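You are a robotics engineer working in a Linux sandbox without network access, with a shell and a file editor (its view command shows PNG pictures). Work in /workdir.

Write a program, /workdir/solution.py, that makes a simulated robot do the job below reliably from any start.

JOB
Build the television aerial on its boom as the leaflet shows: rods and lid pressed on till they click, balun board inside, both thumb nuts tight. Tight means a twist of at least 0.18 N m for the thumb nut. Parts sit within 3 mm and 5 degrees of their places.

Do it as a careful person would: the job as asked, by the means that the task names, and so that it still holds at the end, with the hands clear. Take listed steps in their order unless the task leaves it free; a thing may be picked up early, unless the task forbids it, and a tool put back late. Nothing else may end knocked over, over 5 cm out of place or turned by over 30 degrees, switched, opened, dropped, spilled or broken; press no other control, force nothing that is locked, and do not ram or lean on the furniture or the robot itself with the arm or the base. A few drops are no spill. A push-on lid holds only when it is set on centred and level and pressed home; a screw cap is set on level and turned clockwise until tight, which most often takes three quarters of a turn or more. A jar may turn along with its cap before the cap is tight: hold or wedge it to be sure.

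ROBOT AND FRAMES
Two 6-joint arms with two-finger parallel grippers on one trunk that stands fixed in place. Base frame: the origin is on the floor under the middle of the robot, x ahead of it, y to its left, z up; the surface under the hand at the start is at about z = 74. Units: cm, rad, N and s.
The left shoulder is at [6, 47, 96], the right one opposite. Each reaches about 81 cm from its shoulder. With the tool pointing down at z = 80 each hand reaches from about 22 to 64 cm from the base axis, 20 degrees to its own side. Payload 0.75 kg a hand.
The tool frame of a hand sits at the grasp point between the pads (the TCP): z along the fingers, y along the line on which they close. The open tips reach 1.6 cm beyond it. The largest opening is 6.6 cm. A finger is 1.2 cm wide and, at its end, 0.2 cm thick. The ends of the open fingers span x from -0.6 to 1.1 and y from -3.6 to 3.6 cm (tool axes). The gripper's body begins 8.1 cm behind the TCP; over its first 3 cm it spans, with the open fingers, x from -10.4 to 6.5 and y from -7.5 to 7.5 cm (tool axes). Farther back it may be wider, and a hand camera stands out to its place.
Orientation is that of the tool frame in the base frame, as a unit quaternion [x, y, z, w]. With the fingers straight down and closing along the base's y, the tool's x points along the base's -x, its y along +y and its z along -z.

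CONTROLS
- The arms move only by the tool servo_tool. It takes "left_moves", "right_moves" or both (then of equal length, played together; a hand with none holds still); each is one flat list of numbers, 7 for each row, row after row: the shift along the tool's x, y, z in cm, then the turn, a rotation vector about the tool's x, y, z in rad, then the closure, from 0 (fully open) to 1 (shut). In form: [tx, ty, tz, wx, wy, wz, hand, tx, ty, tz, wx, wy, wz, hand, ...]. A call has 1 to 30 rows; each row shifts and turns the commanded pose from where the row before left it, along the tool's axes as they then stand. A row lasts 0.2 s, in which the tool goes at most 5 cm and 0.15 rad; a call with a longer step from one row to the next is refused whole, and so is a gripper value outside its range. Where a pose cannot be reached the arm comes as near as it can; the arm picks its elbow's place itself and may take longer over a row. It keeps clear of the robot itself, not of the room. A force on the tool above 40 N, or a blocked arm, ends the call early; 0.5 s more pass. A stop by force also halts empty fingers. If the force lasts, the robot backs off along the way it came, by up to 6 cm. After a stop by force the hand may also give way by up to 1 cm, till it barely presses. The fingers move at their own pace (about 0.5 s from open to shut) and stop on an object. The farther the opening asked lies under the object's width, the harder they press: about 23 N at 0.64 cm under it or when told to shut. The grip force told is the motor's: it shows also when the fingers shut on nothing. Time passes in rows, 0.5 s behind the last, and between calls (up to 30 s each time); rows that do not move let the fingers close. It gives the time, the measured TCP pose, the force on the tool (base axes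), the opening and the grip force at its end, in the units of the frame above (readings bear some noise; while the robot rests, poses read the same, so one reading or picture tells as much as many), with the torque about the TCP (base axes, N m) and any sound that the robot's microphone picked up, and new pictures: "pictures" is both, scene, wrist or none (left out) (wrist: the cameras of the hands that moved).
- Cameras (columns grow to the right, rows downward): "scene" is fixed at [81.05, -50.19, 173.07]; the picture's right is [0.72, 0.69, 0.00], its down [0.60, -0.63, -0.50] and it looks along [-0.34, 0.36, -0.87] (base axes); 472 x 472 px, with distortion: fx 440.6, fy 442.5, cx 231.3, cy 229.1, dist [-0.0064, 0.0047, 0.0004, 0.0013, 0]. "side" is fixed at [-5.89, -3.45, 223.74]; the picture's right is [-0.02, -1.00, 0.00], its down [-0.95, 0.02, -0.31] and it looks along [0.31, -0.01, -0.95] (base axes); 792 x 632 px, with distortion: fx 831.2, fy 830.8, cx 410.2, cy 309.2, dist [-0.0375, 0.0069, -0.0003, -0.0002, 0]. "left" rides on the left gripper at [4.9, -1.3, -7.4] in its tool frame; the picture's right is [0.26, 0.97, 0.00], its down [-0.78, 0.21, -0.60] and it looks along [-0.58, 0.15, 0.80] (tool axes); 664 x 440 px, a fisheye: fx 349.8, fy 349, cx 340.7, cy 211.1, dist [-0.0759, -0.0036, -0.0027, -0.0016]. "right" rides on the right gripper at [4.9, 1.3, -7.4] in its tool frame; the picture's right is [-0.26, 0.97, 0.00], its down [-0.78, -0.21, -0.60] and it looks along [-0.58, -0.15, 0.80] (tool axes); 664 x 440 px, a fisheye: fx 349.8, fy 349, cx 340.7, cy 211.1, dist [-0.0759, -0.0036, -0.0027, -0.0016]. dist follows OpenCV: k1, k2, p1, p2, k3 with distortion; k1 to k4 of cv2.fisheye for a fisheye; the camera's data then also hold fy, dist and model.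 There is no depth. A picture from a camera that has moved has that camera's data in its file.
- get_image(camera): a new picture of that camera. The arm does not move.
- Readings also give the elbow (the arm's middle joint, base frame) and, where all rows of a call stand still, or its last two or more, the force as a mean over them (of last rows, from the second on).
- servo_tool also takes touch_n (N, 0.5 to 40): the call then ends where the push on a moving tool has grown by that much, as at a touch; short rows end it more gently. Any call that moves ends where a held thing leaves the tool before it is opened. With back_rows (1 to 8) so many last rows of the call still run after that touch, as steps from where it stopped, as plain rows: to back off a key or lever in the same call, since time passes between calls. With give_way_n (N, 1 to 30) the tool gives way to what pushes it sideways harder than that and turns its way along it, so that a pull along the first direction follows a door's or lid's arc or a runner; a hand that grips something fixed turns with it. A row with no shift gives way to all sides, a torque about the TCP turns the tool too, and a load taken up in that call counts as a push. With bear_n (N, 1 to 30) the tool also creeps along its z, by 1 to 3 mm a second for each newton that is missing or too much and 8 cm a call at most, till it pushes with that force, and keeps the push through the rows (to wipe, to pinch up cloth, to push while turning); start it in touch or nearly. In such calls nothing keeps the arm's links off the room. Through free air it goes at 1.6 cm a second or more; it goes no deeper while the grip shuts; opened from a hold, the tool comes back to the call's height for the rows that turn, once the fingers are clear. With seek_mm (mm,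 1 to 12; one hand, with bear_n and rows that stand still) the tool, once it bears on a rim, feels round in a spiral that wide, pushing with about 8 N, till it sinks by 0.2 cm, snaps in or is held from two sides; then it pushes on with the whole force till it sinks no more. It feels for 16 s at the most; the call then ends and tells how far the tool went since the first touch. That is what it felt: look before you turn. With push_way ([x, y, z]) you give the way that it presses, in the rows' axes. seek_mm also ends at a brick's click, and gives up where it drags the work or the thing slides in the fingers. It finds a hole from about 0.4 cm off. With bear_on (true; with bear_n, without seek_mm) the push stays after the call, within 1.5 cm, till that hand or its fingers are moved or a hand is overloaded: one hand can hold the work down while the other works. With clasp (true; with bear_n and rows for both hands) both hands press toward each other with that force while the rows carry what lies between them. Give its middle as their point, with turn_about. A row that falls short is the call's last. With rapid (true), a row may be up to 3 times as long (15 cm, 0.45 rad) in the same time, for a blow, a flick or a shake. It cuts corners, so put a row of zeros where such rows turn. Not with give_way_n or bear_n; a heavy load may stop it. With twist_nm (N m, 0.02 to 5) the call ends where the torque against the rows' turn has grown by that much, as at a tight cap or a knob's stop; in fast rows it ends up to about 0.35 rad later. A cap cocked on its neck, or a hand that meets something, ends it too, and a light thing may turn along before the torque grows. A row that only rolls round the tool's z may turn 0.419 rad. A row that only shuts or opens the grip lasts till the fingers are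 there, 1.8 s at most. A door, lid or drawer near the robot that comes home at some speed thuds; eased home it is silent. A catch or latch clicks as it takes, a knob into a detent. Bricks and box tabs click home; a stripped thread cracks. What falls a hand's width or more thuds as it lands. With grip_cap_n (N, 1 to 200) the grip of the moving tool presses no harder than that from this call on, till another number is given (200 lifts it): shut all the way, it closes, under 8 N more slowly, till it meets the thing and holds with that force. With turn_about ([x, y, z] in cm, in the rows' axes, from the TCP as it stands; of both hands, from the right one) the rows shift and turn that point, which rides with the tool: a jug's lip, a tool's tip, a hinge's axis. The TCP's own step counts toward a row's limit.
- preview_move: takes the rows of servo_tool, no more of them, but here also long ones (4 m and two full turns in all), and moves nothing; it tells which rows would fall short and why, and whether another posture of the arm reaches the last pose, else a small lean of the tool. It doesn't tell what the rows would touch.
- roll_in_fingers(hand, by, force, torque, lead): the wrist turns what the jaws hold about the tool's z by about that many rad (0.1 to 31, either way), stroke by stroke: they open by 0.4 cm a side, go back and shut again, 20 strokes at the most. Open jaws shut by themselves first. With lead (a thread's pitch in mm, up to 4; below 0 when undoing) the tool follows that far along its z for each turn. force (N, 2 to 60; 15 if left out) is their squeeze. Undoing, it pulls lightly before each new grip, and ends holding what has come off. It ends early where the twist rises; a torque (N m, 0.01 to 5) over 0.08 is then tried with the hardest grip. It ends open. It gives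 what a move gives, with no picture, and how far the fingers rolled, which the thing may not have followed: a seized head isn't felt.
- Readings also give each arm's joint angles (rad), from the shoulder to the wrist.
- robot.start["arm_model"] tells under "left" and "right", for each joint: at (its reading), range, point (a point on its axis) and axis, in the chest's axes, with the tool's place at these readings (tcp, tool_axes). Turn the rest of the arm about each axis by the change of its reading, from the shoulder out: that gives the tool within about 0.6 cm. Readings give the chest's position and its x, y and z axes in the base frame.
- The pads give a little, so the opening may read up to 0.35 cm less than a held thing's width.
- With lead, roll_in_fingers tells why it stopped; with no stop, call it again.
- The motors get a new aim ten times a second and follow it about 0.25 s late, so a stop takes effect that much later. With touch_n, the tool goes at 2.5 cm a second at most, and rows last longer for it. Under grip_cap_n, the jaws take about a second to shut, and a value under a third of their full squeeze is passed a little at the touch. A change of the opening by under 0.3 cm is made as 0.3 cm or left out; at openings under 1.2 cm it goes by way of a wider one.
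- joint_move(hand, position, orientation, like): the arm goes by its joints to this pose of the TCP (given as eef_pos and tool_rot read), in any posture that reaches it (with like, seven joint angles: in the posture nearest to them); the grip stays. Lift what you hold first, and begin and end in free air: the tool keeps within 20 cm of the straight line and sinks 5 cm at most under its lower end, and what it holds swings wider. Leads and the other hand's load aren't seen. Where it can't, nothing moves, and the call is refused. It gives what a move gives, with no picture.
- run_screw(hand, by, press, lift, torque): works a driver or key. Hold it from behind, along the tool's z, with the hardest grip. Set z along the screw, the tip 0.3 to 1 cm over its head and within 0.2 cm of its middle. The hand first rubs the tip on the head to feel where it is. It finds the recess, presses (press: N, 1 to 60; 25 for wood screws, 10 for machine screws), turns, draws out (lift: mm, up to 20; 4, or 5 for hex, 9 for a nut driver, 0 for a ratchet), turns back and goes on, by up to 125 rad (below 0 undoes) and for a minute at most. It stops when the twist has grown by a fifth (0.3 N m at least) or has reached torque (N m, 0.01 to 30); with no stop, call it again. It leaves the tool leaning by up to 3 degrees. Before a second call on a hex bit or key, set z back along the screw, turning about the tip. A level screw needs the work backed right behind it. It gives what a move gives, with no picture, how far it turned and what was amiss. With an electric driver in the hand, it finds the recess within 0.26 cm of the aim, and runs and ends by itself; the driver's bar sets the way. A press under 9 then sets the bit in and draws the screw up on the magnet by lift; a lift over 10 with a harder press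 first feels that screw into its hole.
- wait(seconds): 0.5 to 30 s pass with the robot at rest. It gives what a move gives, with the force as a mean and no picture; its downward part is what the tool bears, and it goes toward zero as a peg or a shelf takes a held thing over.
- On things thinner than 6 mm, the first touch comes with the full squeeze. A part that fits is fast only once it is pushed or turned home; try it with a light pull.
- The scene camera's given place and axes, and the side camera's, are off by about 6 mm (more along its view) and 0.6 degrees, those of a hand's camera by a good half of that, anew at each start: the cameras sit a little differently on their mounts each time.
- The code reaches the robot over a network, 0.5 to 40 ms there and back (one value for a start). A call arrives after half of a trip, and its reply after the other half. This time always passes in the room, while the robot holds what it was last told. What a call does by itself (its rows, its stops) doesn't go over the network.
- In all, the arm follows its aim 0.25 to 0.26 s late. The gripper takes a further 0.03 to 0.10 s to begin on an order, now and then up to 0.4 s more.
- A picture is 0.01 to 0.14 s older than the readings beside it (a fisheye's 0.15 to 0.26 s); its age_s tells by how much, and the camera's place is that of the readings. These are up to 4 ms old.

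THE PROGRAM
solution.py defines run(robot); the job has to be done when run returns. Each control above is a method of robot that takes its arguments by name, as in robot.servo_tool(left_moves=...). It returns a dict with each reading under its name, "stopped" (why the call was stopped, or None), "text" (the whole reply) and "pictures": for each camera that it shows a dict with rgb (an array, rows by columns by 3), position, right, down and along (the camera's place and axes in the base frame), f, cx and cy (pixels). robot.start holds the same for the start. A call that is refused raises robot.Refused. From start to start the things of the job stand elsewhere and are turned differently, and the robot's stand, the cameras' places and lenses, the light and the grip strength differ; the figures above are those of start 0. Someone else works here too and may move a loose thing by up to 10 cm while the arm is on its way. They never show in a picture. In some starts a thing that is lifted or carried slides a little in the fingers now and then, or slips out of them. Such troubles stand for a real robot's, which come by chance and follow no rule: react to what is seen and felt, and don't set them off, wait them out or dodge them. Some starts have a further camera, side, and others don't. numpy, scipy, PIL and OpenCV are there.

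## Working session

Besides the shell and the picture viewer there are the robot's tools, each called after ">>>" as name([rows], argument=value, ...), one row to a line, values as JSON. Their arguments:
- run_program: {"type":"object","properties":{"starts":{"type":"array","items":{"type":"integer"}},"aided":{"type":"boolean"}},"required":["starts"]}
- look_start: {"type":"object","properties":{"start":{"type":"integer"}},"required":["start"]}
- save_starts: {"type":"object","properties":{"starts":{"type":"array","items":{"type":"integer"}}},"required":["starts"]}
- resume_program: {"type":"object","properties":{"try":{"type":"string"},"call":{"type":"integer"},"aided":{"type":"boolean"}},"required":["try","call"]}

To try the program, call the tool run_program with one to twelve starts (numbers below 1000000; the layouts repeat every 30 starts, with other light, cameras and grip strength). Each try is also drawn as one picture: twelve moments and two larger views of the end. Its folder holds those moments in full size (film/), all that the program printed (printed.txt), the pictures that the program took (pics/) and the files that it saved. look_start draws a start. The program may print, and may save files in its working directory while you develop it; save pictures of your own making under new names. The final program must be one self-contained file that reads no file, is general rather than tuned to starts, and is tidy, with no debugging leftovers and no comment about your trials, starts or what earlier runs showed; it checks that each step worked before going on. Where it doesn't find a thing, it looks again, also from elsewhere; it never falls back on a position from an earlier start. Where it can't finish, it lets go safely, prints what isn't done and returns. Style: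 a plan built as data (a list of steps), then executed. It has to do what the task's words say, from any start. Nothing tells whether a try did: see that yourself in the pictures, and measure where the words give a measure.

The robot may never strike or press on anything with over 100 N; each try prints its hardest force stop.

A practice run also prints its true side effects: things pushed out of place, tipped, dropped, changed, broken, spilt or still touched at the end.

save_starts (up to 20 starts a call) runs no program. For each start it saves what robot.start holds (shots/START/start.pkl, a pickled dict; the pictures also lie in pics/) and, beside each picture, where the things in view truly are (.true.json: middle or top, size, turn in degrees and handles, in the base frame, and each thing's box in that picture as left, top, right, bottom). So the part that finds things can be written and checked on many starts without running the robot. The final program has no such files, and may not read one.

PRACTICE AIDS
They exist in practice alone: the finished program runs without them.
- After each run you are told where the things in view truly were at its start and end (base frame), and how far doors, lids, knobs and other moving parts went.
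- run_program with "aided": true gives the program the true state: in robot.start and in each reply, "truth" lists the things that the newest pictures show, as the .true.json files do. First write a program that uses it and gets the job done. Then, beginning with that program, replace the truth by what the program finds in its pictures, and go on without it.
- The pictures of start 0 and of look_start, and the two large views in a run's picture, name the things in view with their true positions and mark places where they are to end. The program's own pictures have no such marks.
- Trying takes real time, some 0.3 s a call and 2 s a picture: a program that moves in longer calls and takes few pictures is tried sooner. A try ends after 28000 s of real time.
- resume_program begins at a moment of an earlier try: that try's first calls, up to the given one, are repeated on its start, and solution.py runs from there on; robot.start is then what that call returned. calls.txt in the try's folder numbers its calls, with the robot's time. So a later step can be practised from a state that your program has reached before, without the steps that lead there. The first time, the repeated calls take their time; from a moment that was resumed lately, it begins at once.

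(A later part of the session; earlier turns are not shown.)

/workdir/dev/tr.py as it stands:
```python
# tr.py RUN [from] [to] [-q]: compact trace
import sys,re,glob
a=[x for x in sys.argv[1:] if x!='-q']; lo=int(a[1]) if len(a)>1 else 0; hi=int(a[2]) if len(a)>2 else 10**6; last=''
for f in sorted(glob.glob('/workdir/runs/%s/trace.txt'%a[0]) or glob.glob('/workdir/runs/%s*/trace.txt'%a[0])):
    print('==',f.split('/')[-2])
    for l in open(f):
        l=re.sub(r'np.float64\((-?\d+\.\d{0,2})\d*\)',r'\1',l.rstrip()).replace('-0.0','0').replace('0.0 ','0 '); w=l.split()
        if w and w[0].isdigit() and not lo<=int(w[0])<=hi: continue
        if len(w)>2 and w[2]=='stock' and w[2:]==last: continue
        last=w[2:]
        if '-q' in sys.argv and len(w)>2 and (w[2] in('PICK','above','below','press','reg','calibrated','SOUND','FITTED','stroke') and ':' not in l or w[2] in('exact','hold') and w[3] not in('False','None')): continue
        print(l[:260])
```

```bash
cd /workdir; python3 dev/tr.py 019_start2 -q | cut -c1-200; python3 dev/tr.py 019_start10 -q | cut -c1-200; grep -h "FITTED\|stroke stop" runs/019_start2/trace.txt runs/019_start10/trace.txt | sed 's/np.float64//g; s/\(\.[0-9][0-9]\)[0-9]*/\1/g' | cut -c1-200
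```

```text
== 019_start2
34 89 stock 13
38 109 stock 14
101 235 felt [1.2 0.7 8.8|0.3 -0.3 -0.1] [ 5.  -4.2 -1. ]
140 309 felt [1.5 0.4 7.2|0.1 -0.1 -0.2] [ 4.4 -2.9 -1.5]
198 411 press on the four short rods: the short rod does not click
283 554 press on the four short rods: the short rod does not click
372 687 felt [3.0 0.3 7.1|0.3 -0.3 -0.2] [ 6.  -5.5 -0.3]
379 697 press on the four long rods: the long rod does not click
408 741 press on the four long rods: the long rod does not click
441 796 press on the four long rods: the long rod does not click
638 1146 tighten the dipole's thumb nut: the thumb nut lies differently
650 1163 sweep -2.1 2.4000000000000004
658 1174 felt [-2.6 1.1 11.1|0.7 0.4 0.3] [5.9 3.8 2.2]
659 1177 felt [0.2 0.9 9.8|0.3 0.4 -0.1] [5.2 3.6 1.2]
668 1189 felt [-0.2 0.9 9.5|0.4 0.2 0.3] [ 3.5  2.7 -0.8]
669 1192 felt [-0.1 0.2 7.2|0.2 0.2 0.2] [ 5.4  4.3 -0.3]
711 1290 STOP stopped in row 5 (right hand): the torque grew by the amount asked; the commanded pose is now the measured one
711 1290 stroke stop 36.0 0.153024302430243 [0.08 0.06 0.07 0.09 0.04 0.07 0.12 0.09 0.1 ] stopped in row 5 (right hand): the torque grew by the amount asked; the commanded pose is now the measured on
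726 1302 twists 0.08 [0.11 0.17 0.2  0.25 0.29 0.29 0.36] 2.46
767 1370 felt [-2.6 0.4 9.9|0.5 0.3 0.1] [5.8 5.3 2.4]
768 1374 felt [-2.3 0.6 10.1|0.7 0.3 -0.1] [3.  3.1 0.6]
778 1388 felt [-1.3 1.4 10.1|0.7 0.6 -0.2] [6.6 4.8 2.6]
779 1391 felt [-0.2 0.3 2.6|0.1 0.3 -0.2] [ 6.   5.4 -0.4]
810 1439 press on the lid: missed the lid
827 1470 felt [-1.3 1.6 7.5|0.4 0.6 -0.2] [1.4 1.9 2. ]
828 1474 felt [-1.9 2.3 7.9|0.7 0.5 0.2] [5.4 4.2 4. ]
846 1494 felt [-0.6 0.2 7.4|0.5 0.4 0.2] [ 0.5  1.1 -0.4]
847 1498 felt [1.3 -0.8 1.5|-0.1 -0.3 0.1] [ 2.3  1.5 -1.9]
874 1535 felt [-1.9 0.2 16.6|0.3 0.3 0.1] [4.9 3.4 2.1]
875 1538 felt [-2.1 0.1 16.7|0.2 0.2 0.3] [4.3 3.8 1.2]
915 1601 sweep -2.2 1.2000000000000002
923 1612 felt [-0.2 -0.3 10.3|0.3 -0.1 -0.4] [2.  0.3 0.3]
924 1615 felt [1.5 -0.2 6.4|0 -0.3 -0.1] [ 5.1  1.  -1.2]
974 1716 STOP stopped in row 16 (right hand): the torque grew by the amount asked; the commanded pose is now the measured one
974 1716 stroke stop 34.0 0.23024567890859177 [0.08 0.04 0.05 0.05 0.08 0.06 0.06 0.09 0.09 0.04 0.06] stopped in row 16 (right hand): the torque grew by the amount asked; the commanded pose is now th
987 1728 twists 0.06041919176752056 [0.21 0.23 0.24 0.29 0.3 ] 2.43
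== 019_start10
34 87 stock 14
517 930 sweep -2.4000000000000004 2.4000000000000004
533 947 felt [0.3 -0.9 5.8|-0.1 0 -0.1] [ 4.9  2.  -2.1]
571 1034 STOP stopped in row 20 (right hand): the torque grew by the amount asked; the commanded pose is now the measured one
571 1034 stroke stop 33.60000000000001 0.17955990967892843 [0.08 0.07 0.09 0.08 0.07 0.05 0.11 0.08] stopped in row 20 (right hand): the torque grew by the amount asked; the commanded pose is now the 
588 1049 twists 0.0797692289232283 [0.19 0.22 0.24 0.29 0.28 0.17 0.14 0.25 0.29 0.31] 2.4
739 1284 sweep -2.2 1.2000000000000002
792 1389 STOP stopped in row 17 (right hand): the torque grew by the amount asked; the commanded pose is now the measured one
792 1389 stroke stop 34.0 0.20998537325183383 [0.08 0.06 0.05 0.08 0.05 0.06 0.06 0.11 0.07 0.07 0.08] stopped in row 17 (right hand): the torque grew by the amount asked; the commanded pose is now th
804 1400 twists 0.06753354393831311 [0.22 0.26 0.31 0.36] 2.43
108 245 FITTED [-0.3 0.3 -0.5|-0.0 1.0 0.3] ((0.90), (130.23), (0.95))
147 318 FITTED [0.3 -0.1 -0.3|-0.2 -0.6 0.1] ((0.90), (128.95), (0.95))
228 459 FITTED [-0.1 0.4 -0.3|0.2 0.5 -0.0] ((0.97), (127.06), (0.93))
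314 594 FITTED [-0.3 0.5 -0.5|0.2 0.6 -0.0] ((0.89), (127.43), (0.92))
339 627 FITTED [0.9 0.1 -0.4|0.4 -0.8 0.1] ((0.88), (137.25), (0.96))
469 844 FITTED [-0.3 0.2 -0.7|0.1 0.6 -0.1] ((0.89), (134.59), (0.93))
505 902 FITTED [0.1 0.4 -0.8|0.4 0.6 0.1] ((0.85), (131.87), (0.83))
563 999 FITTED [0.0 -0.3 0.5|-0.5 0.9 0.2] ((0.96), (147.11), (0.78))
603 1071 FITTED [-0.1 0.3 0.0|0.1 -0.7 0.0] ((0.94), (403.81), (0.93))
711 1290 stroke stop 36.0 0.15 [0.08 0.06 0.07 0.09 0.04 0.07 0.12 0.09 0.1 ] stopped in row 5 (right hand): the torque grew by the amount asked; the commanded pose is now the measured one
729 1305 FITTED [0.1 0.7 0.5|-1.2 0.4 -0.1] ((0.83), (61.83), (0.94))
784 1396 FITTED [-0.3 0.2 0.8|0.6 0.2 -0.2] ((0.90), (87.99), (0.79))
854 1506 FITTED [0.9 -0.7 0.9|0.1 -0.3 -0.0] ((0.99), (144.92), (0.94))
891 1557 FITTED [1.0 -0.1 0.8|0.7 -0.2 -0.3] ((0.69), (276.14), (0.89))
974 1716 stroke stop 34.0 0.23 [0.08 0.04 0.05 0.05 0.08 0.06 0.06 0.09 0.09 0.04 0.06] stopped in row 16 (right hand): the torque grew by the amount asked; the commanded pose is now the measured one
990 1731 FITTED [0.9 0.5 1.0|-1.5 -0.1 0.1] ((0.81), (63.49), (0.66))
86 206 FITTED [0.1 -0.2 -0.5|-0.1 -0.1 -0.1] ((0.86), (126.31), (0.96))
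139 297 FITTED [0.3 -0.1 -0.3|-0.1 -0.6 0.0] ((0.92), (125.33), (0.97))
196 378 FITTED [-0.2 0.4 -0.4|0.2 0.7 0.0] ((0.94), (122.20), (0.92))
246 465 FITTED [0.5 -0.1 -0.2|-0.3 -0.3 -0.2] ((0.96), (126.15), (0.95))
273 504 FITTED [-0.1 0.3 -0.7|0.3 0.5 -0.1] ((0.87), (129.46), (0.96))
313 569 FITTED [0.8 0.6 -0.8|0.5 -0.1 0.1] ((0.94), (132.01), (0.90))
361 655 FITTED [0.4 -0.3 0.3|-0.3 0.5 0.2] ((0.95), (119.34), (0.84))
418 751 FITTED [0.8 0.5 -0.7|0.8 0.9 -0.1] ((0.86), (127.41), (0.73))
459 820 FITTED [-0.8 0.5 0.1|0.4 -0.5 0.2] ((0.90), (381.66), (0.97))
571 1034 stroke stop 33.60 0.17 [0.08 0.07 0.09 0.08 0.07 0.05 0.11 0.08] stopped in row 20 (right hand): the torque grew by the amount asked; the commanded pose is now the measured one
591 1052 FITTED [1.1 0.5 1.1|-1.1 0.9 -0.1] ((0.83), (61.73), (0.94))
627 1110 FITTED [-0.1 -0.6 0.9|-0.1 0.0 -0.0] ((0.94), (82.50), (0.89))
672 1179 FITTED [-1.0 0.3 0.6|-0.2 0.2 -0.1] ((0.98), (140.89), (0.99))
698 1212 FITTED [0.5 0.2 1.1|0.7 -0.2 0.1] ((0.69), (261.73), (0.91))
792 1389 stroke stop 34.0 0.20 [0.08 0.06 0.05 0.08 0.05 0.06 0.06 0.11 0.07 0.07 0.08] stopped in row 17 (right hand): the torque grew by the amount asked; the commanded pose is now the measured one
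807 1403 FITTED [0.1 0.4 1.0|-0.9 0.5 0.1] ((0.85), (63.10), (0.96))
```

```bash
cd /workdir; python3 dev/tr.py 019_start2 78 445 | grep -v "press [123][047]\|exact\|SOUND\|FITTED" | cut -c1-110 | grep -A7 "PICK.*82.\]" | grep -v "^--"; python3 dev/tr.py 019_start2 630 930 | cut -c1-120
```

```text
78 203 PICK short rod left at [35. -4.] lean 9 9 w 1.8 to [46. 14. 82.]
88 220   hold [-0.6 0.1 0.2|0 -0.4 0] sup 0.89 fill 0.94 n 134 w 1.7
96 228   hold [-0.2 0 0.2|0 -0.3 0.0] sup 0.87 fill 0.95 n 133 w 1.7
99 230 above [0.1 0.1 16.3|0 0.1 0.2]
100 232 below [0.3 1.9 10.8|0.3 -0.2 0.3] [-0.8 -0.2  5.1]
101 235 felt [1.2 0.7 8.8|0.3 -0.3 -0.1] [ 5.  -4.2 -1. ]
103 238 press 6 [-0.5 0.2 0.4|-0.2 0.1 0.1] [-1.09, 1.22, 4.21]
108 245 PICK short rod right at [ 31. -12.] lean 49 39 w 2.6 to [35. 12. 75.]
121 272 PICK short rod left at [35. 13.] lean 0 0 w 1.8 to [46. 18. 82.]
132 299   hold [-0.2 0 0.6|0 -0.4 -0.1] sup 0.90 fill 0.94 n 134 w 1.7
138 304 above [0.2 0.1 15.2|0.1 0.1 0]
139 305 below [1.6 1.1 11.5|0.4 -0.4 0.0] [-1.5  0.4  4. ]
140 309 felt [1.5 0.4 7.2|0.1 -0.1 -0.2] [ 4.4 -2.9 -1.5]
142 312 press 6 [0.1 -0.3 1.3|-0.2 0.1 0] [0.16, -0.5, 4.41]
147 318 PICK short rod right at [ 50. -45.] lean 0 0 w 2.6 to [ 36. -11.  76.]
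158 342   hold [-1.1 0.1 0.5|0.1 -0.7 -0.2] sup 0.82 fill 0.83 n 147 w 2.51
179 379 PICK short rod left at [35. 12.] lean 0 0 w 1.8 to [46. 23. 82.]
186 396   hold [0 0 0.9|-0.1 -0.5 -0.4] sup 0.92 fill 0.93 n 135 w 1.7
190 400 above [-0.1 0.3 16.2|0.1 -0.1 -0.3]
191 401 below [2.7 0.3 7.9|0.1 -0.1 -0.3] [-0.8  0.6  1. ]
193 404 press 6 [2.3 0.9 6.6|0.3 -0.3 -0.2] [-0.85, -0.54, 10.95]
198 411 press on the four short rods: the short rod does not click
199 412   hold [-0.2 0 0.0|0 -0.3 0.1] sup 0.92 fill 0.91 n 135 w 1.7
201 418   hold [-0.2 0.1 0.2|0 0.3 0.2] sup 1.00 fill 0.93 n 135 w 1.7
206 424 PICK short rod left at [57. 26.] lean 0 0 w 1.8 to [46. 28. 82.]
214 443   hold [0.2 0.1 0.8|-0.4 0.1 -0.1] sup 0.88 fill 0.93 n 135 w 1.7
220 448 above [1.2 0.8 17.5|0.1 -0.1 -0.3]
221 449 below [0.6 0.7 8.0|0.2 -0.2 -0.1] [ 0.3 -0.7  0.6]
223 452 press 6 [-0.3 0.5 0.9|0 -0.1 0.0] [-2.41, 1.32, 10.52]
228 459 PICK short rod right at [34.  2.] lean 10 10 w 2.6 to [ 36. -11.  76.]
236 477   hold [-1.2 0 0.3|0.1 0.1 0.1] sup 0.79 fill 0.75 n 157 w 2.51
239 481 PICK short rod left at [ 36. -11.] lean 49 39 w 2.6 to [33. 14. 75.]
257 514 PICK short rod left at [33. 14.] lean 9 9 w 1.8 to [46. 23. 82.]
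269 537   hold [-0.6 0 0.7|0.1 0.4 0] sup 0.94 fill 0.94 n 134 w 1.7
275 542 above [1.2 0.1 15.7|0.2 0.1 0]
276 544 below [1.9 0.4 7.4|-0.1 -0.1 -0.2] [-0.4 -1.3  5.2]
278 547 press 6 [1.9 0.7 7.9|0.2 -0.5 -0.3] [-0.84, 0.16, 11.58]
283 554 press on the four short rods: the short rod does not click
284 554   hold [-0.2 0.1 -0.1|-0.1 0.2 0.0] sup 0.96 fill 0.95 n 135 w 1.7
286 559   hold [-0.1 0 0.1|0 0.1 -0.1] sup 0.92 fill 0.94 n 135 w 1.7
289 563 PICK short rod left at [34. 10.] lean 19 19 w 1.8 to [46. 23. 82.]
300 579   hold [0.1 0.1 0.7|-0.1 0.2 0.1] sup 0.85 fill 0.92 n 132 w 1.7
306 584 above [0.6 -0.2 16.1|-0.1 -0.1 -0.2]
307 586 below [0.6 0.7 5.4|-0.2 0 0.1] [ 0.  -0.8  1.6]
309 588 press 6 [0.3 1.2 0.1|0.1 0 -0.2] [-3.49, 2.04, 14.93]
314 594 PICK long rod right at [ 55. -39.] lean 9 9 w 1.8 to [46. -5. 82.]
325 612   hold [-0.1 0 0.1|0.1 -0.6 -0.1] sup 0.88 fill 0.94 n 139 w 1.7
331 617 above [0.3 -0.6 14.4|-0.2 -0.2 0.1]
332 619 below [0.3 0.1 5.7|0.1 0 0.4] [3.6 0.8 2.4]
334 621 press 6 [0.5 0.4 0.5|0.2 0.1 0.3] [-1.49, -1.53, 10.89]
339 627 PICK long rod left at [36. 26.] lean 49 39 w 2.6 to [33. 11. 75.]
351 652   hold [0.6 0.1 -0.2|-0.1 1.0 0.1] sup 0.82 fill 0.59 n 176 w 2.51
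356 658 PICK long rod left at [33. 11.] lean 0 0 w 1.8 to [46.  9. 82.]
364 676   hold [0.2 0.1 0.6|-0.2 -0.4 -0.3] sup 0.87 fill 0.96 n 142 w 1.7
370 682 above [-0.2 -0.7 16.1|0 0.1 0.1]
371 683 below [1.2 1.7 12.1|0.2 -0.2 0] [-1.3  0.   4.6]
372 687 felt [3.0 0.3 7.1|0.3 -0.3 -0.2] [ 6.  -5.5 -0.3]
374 690 press 6 [2.8 0.2 6.1|0.2 -0.2 -0.2] [-3.8, 2.69, 7.05]
379 697 press on the four long rods: the long rod does not click
380 698   hold [-0.2 0 0.1|-0.1 -0.4 0.1] sup 0.84 fill 0.97 n 142 w 1.7
387 711 PICK long rod left at [35.  8.] lean 9 9 w 1.8 to [46.  5. 82.]
395 725   hold [0 0.1 0.4|-0.2 -0.1 0.1] sup 0.88 fill 0.98 n 142 w 1.7
400 730 above [-0.1 0.6 16.1|0.1 0 0.2]
401 731 below [2.1 -0.2 9.5|0.2 -0.3 -0.1] [ 1.2 -0.6  0.3]
403 734 press 6 [2.2 0.3 6.4|0.4 -0.4 -0.2] [-1.23, 1.06, 9.01]
408 741 press on the four long rods: the long rod does not click
409 742   hold [-0.3 0.1 -0.6|-0.1 -0.8 -0.1] sup 0.91 fill 0.97 n 143 w 1.7
411 749   hold [0 0 -0.2|-0.1 -0.1 -0.1] sup 0.92 fill 0.98 n 143 w 1.7
416 755 PICK long rod right at [34.  8.] lean 30 30 w 1.8 to [46. -0. 82.]
429 781   hold [-0.3 0 -0.1|0.1 0.3 0.0] sup 0.85 fill 0.88 n 136 w 1.7
433 784 above [0.5 0.1 16.1|-0.1 0 -0.1]
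434 786 below [-0.4 0.3 8.9|0.3 0.2 0.4] [0.5 0.4 1.2]
436 789 press 6 [-2.8 0.2 7.4|0.4 0.5 0.5] [1.49, 2.29, 6.6]
441 796 press on the four long rods: the long rod does not click
442 797   hold [-0.1 0 -0.1|0.1 0.4 0] sup 0.86 fill 0.87 n 136 w 1.7
444 803   hold [0.1 -0.1 0.1|0 0.1 0.1] sup 0.88 fill 0.82 n 137 w 1.7
== 019_start2
632 1131   hold [0.2 -0.1 0|-0.1 0.6 -0.1] sup 0.90 fill 0.81 n 54 w 2.4
635 1135 PICK thumb nut right at [33.  1.] lean 0 0 w 2.56 to [ 47. -15.  84.]
638 1146   exact True [1.1 -0.6 -0.4|0.9 0.2 -14.9] sup 0.92 fill 0.87 n 56
638 1146 tighten the dipole's thumb nut: the thumb nut lies differently
638 1146 PICK thumb nut right at [33.  0.] lean 0 0 w 2.56 to [ 47. -15.  84.]
640 1151   exact True [-0.4 -0.4 -0.2|-1.2 2.2 0.1] sup 0.97 fill 0.83 n 58
650 1163   hold [-1.5 0.1 -0.3|0.3 0.1 0] sup 0.89 fill 0.89 n 68 w 2.46
650 1163 sweep -2.1 2.4000000000000004
656 1168 above [-0.5 1.7 15.6|0.1 0.2 -0.1]
657 1170 below [-0.9 2.6 11.4|0.7 0.4 0] [ 2.   1.4 10.9]
658 1174 felt [-2.6 1.1 11.1|0.7 0.4 0.3] [5.9 3.8 2.2]
659 1177 felt [0.2 0.9 9.8|0.3 0.4 -0.1] [5.2 3.6 1.2]
661 1180   hold [-0.1 0 0.1|0.2 0.2 0] sup 0.87 fill 0.90 n 68 w 2.46
666 1184 above [0.1 0 14.6|-0.1 0.1 -0.3]
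667 1185 below [-1.0 1.2 10.6|0.2 0.2 0.1] [ 0.1 -1.2  6.4]
668 1189 felt [-0.2 0.9 9.5|0.4 0.2 0.3] [ 3.5  2.7 -0.8]
669 1192 felt [-0.1 0.2 7.2|0.2 0.2 0.2] [ 5.4  4.3 -0.3]
670 1194 press 2 [1.1 -0.1 5.7|0.1 -0.1 0.1] [-1.28, -1.5, 2.84]
671 1197 press 2 [0.3 -0.8 5.3|-0.2 -0.3 -68.2] [-3.23, -2.32, 7.68]
711 1290 STOP stopped in row 5 (right hand): the torque grew by the amount asked; the commanded pose is now the measured
711 1290 stroke stop 36.0 0.153024302430243 [0.08 0.06 0.07 0.09 0.04 0.07 0.12 0.09 0.1 ] stopped in row 5 (right hand)
726 1302 twists 0.08 [0.11 0.17 0.2  0.25 0.29 0.29 0.36] 2.46
729 1305 FITTED [0.1 0.7 0.5|-1.2 0.4 -0.1] (0.83, 61.83, 0.94)
729 1305 PICK balun board left at [31. 47.] lean 18 9 w 2.6 to [33. -3. 75.]
732 1316   exact True [-2.0 2.8 -2.7|0.4 -2.1 -2.4] sup 0.93 fill 0.73 n 109
741 1329   hold [0.1 0.1 0|0.2 -0.2 -0.1] sup 0.96 fill 0.89 n 132 w 2.48
746 1335 PICK balun board right at [33. -3.] lean 0 0 w 2.6 to [ 46. -10.  84.]
749 1347   exact True [-2.2 -1.5 -1.3|-0.1 -0.2 0.2] sup 0.91 fill 0.84 n 111
759 1360   hold [0.3 0 -0.5|0 -0.1 0.2] sup 0.98 fill 0.92 n 134 w 2.48
765 1364 above [0.8 -0.5 12.6|-0.3 -0.1 0.2]
766 1366 below [-1.6 0.3 9.9|0.2 0.3 0.2] [0.3 0.1 9.5]
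767 1370 felt [-2.6 0.4 9.9|0.5 0.3 0.1] [5.8 5.3 2.4]
768 1374 felt [-2.3 0.6 10.1|0.7 0.3 -0.1] [3.  3.1 0.6]
770 1376   hold [0.1 0.1 -0.2|0 -0.1 0.1] sup 0.95 fill 0.91 n 135 w 2.48
776 1382 above [-0.2 1.1 12.9|0 0.1 0.2]
777 1383 below [-1.4 1.8 10.3|0.7 0.6 -0.1] [ 1.1 -0.5 10. ]
778 1388 felt [-1.3 1.4 10.1|0.7 0.6 -0.2] [6.6 4.8 2.6]
779 1391 felt [-0.2 0.3 2.6|0.1 0.3 -0.2] [ 6.   5.4 -0.4]
781 1393 press 2 [-0.3 0.2 -0.1|0.2 0.1 -0.2] [-0.18, -0.45, 8.25]
784 1396 FITTED [-0.3 0.2 0.8|0.6 0.2 -0.2] (0.90, 87.99, 0.79)
784 1396 PICK lid left at [44. 48.] lean 10 0 w 5.8 to [33.  2. 75.]
787 1404   exact True [0.1 0.2 -0.7|-1.4 0.9 -0.5] sup 0.99 fill 0.98 n 118
795 1416   hold [0.8 0.1 -0.7|0.1 -0.2 0.2] sup 0.97 fill 0.97 n 160 w 5.7
800 1422 PICK lid right at [33.  2.] lean 0 0 w 5.8 to [ 46. -10.  84.]
803 1431   exact True [-0.1 -0.5 -1.2|-0.1 0.5 0.3] sup 1.00 fill 0.98 n 122
810 1439 press on the lid: missed the lid
810 1439 PICK lid right at [33.  2.] lean 0 0 w 5.8 to [ 46. -10.  84.]
813 1448   exact True [-0.6 -0.6 1.5|0.3 -0.7 0.1] sup 0.96 fill 0.94 n 124
822 1461   hold [-0.2 0.1 0.7|-0.2 -0.1 0] sup 0.98 fill 0.97 n 168 w 5.7
825 1464 above [-0.4 0.1 9.1|0 0 -0.1]
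826 1465 below [-1.3 1.4 7.1|0.4 0.3 -0.1] [ 2.4  1.9 12.2]
827 1470 felt [-1.3 1.6 7.5|0.4 0.6 -0.2] [1.4 1.9 2. ]
828 1474 felt [-1.9 2.3 7.9|0.7 0.5 0.2] [5.4 4.2 4. ]
830 1476   hold [-0.1 0 0.1|-0.1 0.1 0.0] sup 0.98 fill 0.97 n 168 w 5.7
838 1483   hold [0 0 0|0 0.1 0.0] sup 0.99 fill 0.97 n 168 w 5.7
844 1488 above [-0.1 0.2 8.7|0.1 0.1 0.0]
845 1490 below [0.1 1.5 7.0|0.3 0.3 0] [-0.7 -0.1  9. ]
846 1494 felt [-0.6 0.2 7.4|0.5 0.4 0.2] [ 0.5  1.1 -0.4]
847 1498 felt [1.3 -0.8 1.5|-0.1 -0.3 0.1] [ 2.3  1.5 -1.9]
849 1500 press 6 [0.5 -0.1 1.2|0 -0.1 0.1] [1.13, 0.83, 8.71]
850 1501 SOUND heard snap
850 1501 press 14 [0.9 -0.2 0.6|0 -0.1 0.1] [-0.42, -0.27, 17.22]
854 1506 FITTED [0.9 -0.7 0.9|0.1 -0.3 0] (0.99, 144.92, 0.94)
854 1506 PICK reflector right at [ 50. -31.] lean 1 0 w 1.7 to [ 47. -19.  78.]
856 1511   exact True [-1.0 -0.6 2.7|0.1 -0.1 0.1] sup 0.67 fill 0.91 n 279
862 1520   hold [-0.1 0.4 0.1|1.5 -0.3 0.3] sup 0.72 fill 0.92 n 283 w 1.73
865 1523 above [-0.5 0.6 56.3|0.2 0.2 0.1]
866 1524 below [0.4 -0.6 48.1|0 0.3 -0.1] [-0.7  1.   0.3]
872 1530 above [-0.4 -0.8 20.8|0 -0.2 0.4]
873 1531 below [-1.9 0.1 16.6|0.2 0.4 0.1] [-0.1  1.7  8.1]
874 1535 felt [-1.9 0.2 16.6|0.3 0.3 0.1] [4.9 3.4 2.1]
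875 1538 felt [-2.1 0.1 16.7|0.2 0.2 0.3] [4.3 3.8 1.2]
877 1541   hold [-0.2 -0.1 -0.2|0 -0.2 0.1] sup 0.68 fill 0.91 n 284 w 1.73
880 1544 above [-0.2 0.2 55.8|0 0 -0.3]
881 1546 below [0.6 0.6 48.1|0.1 0.2 -0.2] [0.8 0.8 1.4]
885 1550 above [0.2 -0.3 20.6|0 0 0.1]
886 1551 below [1.3 -0.2 13.5|-0.1 0.3 -0.3] [1.  1.1 0.7]
888 1554 press 2 [1.6 0.1 -0.3|-0.1 0 -0.4] [1.33, 1.47, 5.19]
891 1557 FITTED [1.0 -0.1 0.8|0.7 -0.2 -0.3] (0.69, 276.14, 0.89)
891 1557 PICK thumb nut right at [ 28. -25.] lean 55 29 w 2.56 to [ 34. -35.  75.]
894 1568   exact True [-2.7 2.0 -0.5|3.8 4.8 1.2] sup 0.77 fill 0.72 n 48
902 1582   hold [0.8 0 0.3|0 -0.3 0.0] sup 0.88 fill 0.92 n 38 w 2.43
905 1586 PICK thumb nut right at [ 34. -36.] lean 0 0 w 2.56 to [ 47. -24.  84.]
907 1591   exact True [-0.1 -1.6 0.1|0.6 0.6 0] sup 0.88 fill 0.81 n 57
915 1601   hold [0.1 0.2 1.0|0.1 -0.5 -0.1] sup 0.80 fill 0.88 n 64 w 2.4
915 1601 sweep -2.2 1.2000000000000002
921 1606 above [-0.4 -0.2 14.4|-0.1 -0.1 0.1]
922 1608 below [-0.2 0.7 10.5|0.3 0 0.2] [-0.8  0.7  5.9]
923 1612 felt [-0.2 -0.3 10.3|0.3 -0.1 -0.4] [2.  0.3 0.3]
924 1615 felt [1.5 -0.2 6.4|0 -0.3 -0.1] [ 5.1  1.  -1.2]
925 1616 press 2 [1.8 -0.1 5.8|-0.1 -0.1 -0.2] [1.36, 0.61, 7.88]
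926 1619 press 2 [0.2 -0.3 5.7|-0.1 -0.2 -68.3] [-1.33, -0.63, 11.38]
```

```bash
cd /workdir && ls && wc -l src/*.py dev/*.py && cat /tmp/dry2.txt | tail -40
```

```text
crops.py
dev
mk.py
mont.py
pics
runs
shots
solution.py
src
start0
survey.py
survey.txt
survey2.py
   111 src/a_geom.py
   125 src/b_shape.py
   188 src/c_things.py
   148 src/d_view.py
   121 src/e_fit.py
   242 src/f_arm.py
   281 src/g_plan.py
   188 src/h_spot.py
   182 src/i_bench.py
   436 src/j_work.py
    22 src/k_run.py
    33 dev/base0.py
    77 dev/base1.py
    18 dev/board0.py
     9 dev/body.py
    13 dev/col0.py
    58 dev/collect.py
    94 dev/det.py
    23 dev/det2.py
    34 dev/dims.py
    48 dev/dims2.py
    39 dev/dry.py
    24 dev/exp1.py
    11 dev/exp2.py
    14 dev/exp3.py
    18 dev/exp4.py
    23 dev/exp5.py
    14 dev/fg.py
    57 dev/fing.py
    94 dev/harness.py
    11 dev/kin0.py
    56 dev/lib.py
     4 dev/m1.py
     9 dev/m2.py
     2 dev/main.py
    44 dev/models0.py
     9 dev/multi.py
    29 dev/pix.py
    16 dev/pixplot.py
    43 dev/plantest.py
    17 dev/pre.py
    34 dev/reg.py
    32 dev/reg2.py
    39 dev/replay.py
     8 dev/see.py
    20 dev/stub.py
    18 dev/sub.py
    15 dev/top.py
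    27 dev/tour.py
    12 dev/tr.py
    30 dev/vis0.py
    23 dev/why.py
    34 dev/world0.py
  3277 total
15 sim 1042 cpu 117 34 sL11 lL33m tL00 sR00 sL00* sL45 sL00* sR54 sL00* sL54 sL45 sL00* lR22* lR22 lL54 lL00* lL22m lR54 lR33* lR45 lR00 lL54 lL11* dL22 dR00* tL36 tR00* bL11 bR00* lL11 lR00* rR00* tR54 tR00* []
20 sim 1004 cpu 110 33 lL11m sL54 sL00* sR00 sR45 sL00* sR00 sL54 sL00* sR00 sR54 sR00 sL54 sL00* lR11* lR33* lL45 lL00* lL22m lL54 lL11* dL22 dR00* tR11 tL45 tL00 tR00* bR11* lL11 lR00* rR00* tR54 tR00* []
21 sim 1010 cpu 111 34 lL11 tR11 lR33ms12 sL45 sL00* sR45 sL11* sL11 sL54 sL00* sR11 sL54 sL00* lL45 lR22* lR54 lR11* lR11 lL54 lL11* lR11 lR54 lR33* dL44 dR00* tR63 tR00* bL11 bR00* lL00 lR11* rR00* tR54 tR00* []
22 sim 947 cpu 77 29 tR11 lL33ms12 sL45 sL00* sR45 sL00* sR36 sL00* sR00 sL54 sL11* lR00* lR11* lL45 lR11* lR44m lR22* dL11 dR44 dR00* tL45 tR00* bL00 bR00* lL00 lR11* rR00* tR63 tR00* []
23 sim 456 cpu 128 25 sL00 sL54 sL00* sL11 sL54 sL00* sR00 sL54 sL00* sR00 sL54 sL00* lR11* lL00* lR22 lR54 lR33* ROOM ROOM ROOM ROOM ROOM ROOM ROOM ROOM ['press on the four long rods: no way to bring a long rod to its place', 'press on the four long rods: no way to bring a long rod to its place', 'press on the four long rods: no way to bring a long rod to its place', "Not done: press on the four long rods; set the dipole on its stud; tighten the dipole's th"]
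24 sim 1022 cpu 91 35 lL33 tR00 lR00 sL45 sL00* sL54 sL00* sL54 sL00* sR54 sL22m sL45 sL11* lR54 lR00* lR45 lR00* lR55m lR11* lR11 lL54 lL33* dL11 dL44 dR11* tR54 tR00* bL11 bR00* lL00 lR11* rR00* tR33 tR54 tR00* []
25 sim 1097 cpu 99 38 lR22ms-48 sR22 lR11m lL11m sR54 sR44* sR00 sL54 sL00* sR00 sL54 sL00* sR36 sR00 sR54 sR00 sL00* lR00* lR45 lR00* lR11 lR54 lR11* lL54 lR22* dL22 dR11 dR00* tR54 tR00* bL00 bR00* lL00 lR11* rR00* tR11 tR54 tR00* []
26 sim 989 cpu 82 34 lR22 tR00 lL11m sL54 sL11* sR54 sL11* sR00 sR54 sL00* sR11 sR54 sR44* lR54 lR00* lL45 lR00* lR54 lR11* lR11 lR54 lR22* dL11 dR33 dR00* tR54 tR00* bL00 bR00* lL00 lR11* rR00* tR54 tR00* []
28 sim 898 cpu 65 29 lL11m sL22* sL54 sL00* sL54 sL00* sR00 sL54 sL00* lL00* lR22m lR22* lL45 lL11* lR00 lR45 lR33* dL22 dR44 dR00* tR45 tR00* bL11 bR00* lL00 lR00* rR00* tR54 tR00* []
29 sim 1018 cpu 81 34 lL22 sR11 sL11* sR54 sL00* sR00 sR45 sL00* sL11 sL54 sL00* lR11* lL54 lL00* lR11 lR54 lR33* lR22 lL54 lL11* dL00 dL22 dR11* tR00 tR54 tR00* bL11 bR00* lL00 lR00* rR00* tR11 tR54 tR00* []
9 sim 1026 cpu 79 33 sL54 tR11 lL22ms12 tL45 sL00* sR00 sL11* sR00 sR45 sL00* sL00 sL54 sL00* lR11* lR54 lL00* lR22 lR54 lR33* lL11m lL54 lR44* dL22 dR00* tL11 tR00* bL11 bR00* lL11 lR11* rR00* tL45 tR00* []
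19 sim 976 cpu 81 30 lR22 sL36 sL00* sR45 sL00* sR54 sL11* sR36 sR22* lR00* lR00 lR54 lR00* lR00 lR54 lR00* lL55m lR11* dL11 dR33 dR00* tR45 tR00* bL11 bR00* lL00 lR11* rR00* tR45 tR00* []
0 sim 1038 cpu 82 34 lL11 lR33ms36 sL45 tR11 sL00* sR45 sL00* sR45 sL00* sR00 sL54 sL00* lR22* lR54 lR11* lL45 lL11* lR00 lR54 lR33* dL00 dL44 dR00* tL45 tL00 tR00* bL00 bR11* lL11 lR11* rR00* tL11 tL45 tR00* ['press on the four long rods: no free way']
1 sim 957 cpu 85 31 lL33m tR54 sL54 sL00* sL54 sL00* sR45 sL00* sL36 sL00* lL00* lR00 lR54 lR22* lL11 lR54 lR33* lR11ms-24 lL54 lL11* dL00 dL44 dR00* tR00* bL11 bR00* lL00 lR00* rR00* tR54 tR00* []
2 sim 996 cpu 73 32 lL54 lL00 sL45 sL11* sR54 sL11* sR00 sL54 sL00* sR11 sL54 sL00* lL00* lR11* lL54 lL11* lR22 lR54 lR33* dL22 dR00* tR00 tL45 tL11 tR00* bL11 bR00* lL11 lR00* rR00* tR55 tR00* []
3 sim 987 cpu 85 33 tR00 lR22ms-12 sR54 sL00* sL00 sL54 sL00* sR00 sL54 sL11* sR00 sR45 sR22* lR00* lR44* lR00 lR54 lR00* lR00 lR54 lR11* dL22 dR22* tR54 tR00* bL11 bR00* lL00 lR11* rR00* tR00 tR54 tR00* []
4 sim 564 cpu 128 30 tR45 sL11 sL45 sL00* sR00 sL54 sL00* sR00 sL54 sL00* sL45 sR22 sL54 sL11* lL33m lR00* lR00 lR54 lR00* lR00 lR54 lR11* ROOM ROOM ROOM ROOM ROOM ROOM ROOM ROOM ['press on the four long rods: no way to bring a long rod to its place', 'press on the four long rods: no way to bring a long rod to its place', 'press on the four long rods: no way to bring a long rod to its place', "Not done: press on the four long rods; set the dipole on its stud; tighten the dipole's th"]
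5 sim 982 cpu 73 32 lL11 tR11 sR45 sL00* sR45 sL00* sR11 sR54 sR44* sL11 sL54 sL00* lR45 lR00* lL45 lR00* lL44m lR11* lR00 lR54 lR22* dL00 dL44 dR11* tL45 tR00* bR22* lL00 lR11* rR00* tR54 tR00* []
6 sim 1013 cpu 62 33 lL11m sR00 sL11* sL54 sL00* sR45 sL00* sR00 sR45 sL11* lL45 lR22* lL44m lR33* lR33 lL54 lL22* lR22 lR54 lR44* dL11 dL44 dR11* tR00* bL22 bL11 bR00* lL22 lR00* rR00* tR00 tR54 tR00* []
7 sim 1003 cpu 70 33 lR44m sL45 sL00* sL54 sL00* sR45 sL11* sR00 sL45 sL22* lR00* lL55m lR11* lR00 lR54 lR33* lR00 lR54 lR44* dL11 dR22 dR00* tR00 tR63 tR00* bL11 bR00* lL11 lR11* rR00* tR11 tR54 tR00* []
8 sim 919 cpu 59 28 tR11 sL00* sL00* sR00 sL00* sR00 sL54 sL00* lR00* lL11 lL11* lR00 lR54 lR11* lR22ms24 lR54 lR33* dL33 dR00* tL36 tR00* bL22 bR00* lL00 lR11* rR00* tR54 tR00* []
11 sim 1022 cpu 78 34 tR11 lL11 sL54 sL00* sR45 sL11* sR00 sL54 sL00* sL00m sL54 sL00* lL45 lL00* lR36 lR22* lR00 lR54 lR33* lR00ms-24 lL54 lL11* dL22 dR00* tL45 tR00* bL11 bR00* lL00 lR00* rR00* tR22 tL45 tR00* []
12 sim 989 cpu 85 34 lL33ms24 lL00 tL45 sL54 sL00* sR45 sL00* sL36 sL00* sL00 sL54 sL00* lR11* lL54 lL00* lR00 lR54 lR33* lR11m lL54 lL11* dL22 dR00* tL11 tR00* bL11 bR00* lL00 lR00* rR00* tR00* tR54 tR63 tR00* []
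13 sim 993 cpu 75 33 lL11 sR45 sR44* sR45 sR00 sL11* sL54 sR22 sL00* sR00 sL54 sL00* lR00* lL54 lR00* lR44m lR11* lR22 lR54 lR22* dL00 dL44 dR11* tR00 tR54 tR00* bR22* lR22 lR00* rR00* tR11 tR54 tR00* []
14 sim 1058 cpu 85 36 lL44 lL11 sL54 sL00* sR45 sL11* sR00 sR45 sL00* sR00 sL54 sL00* lL45 lL00* lL54 lL11* lR00 lR54 lR22* lR00 lR54 lR33* dL22 dR00* tR00 tL45 tL11 tR00* bL11 bR00* lL00 lR00* rR00* tR45 tR54 tR00* []
```

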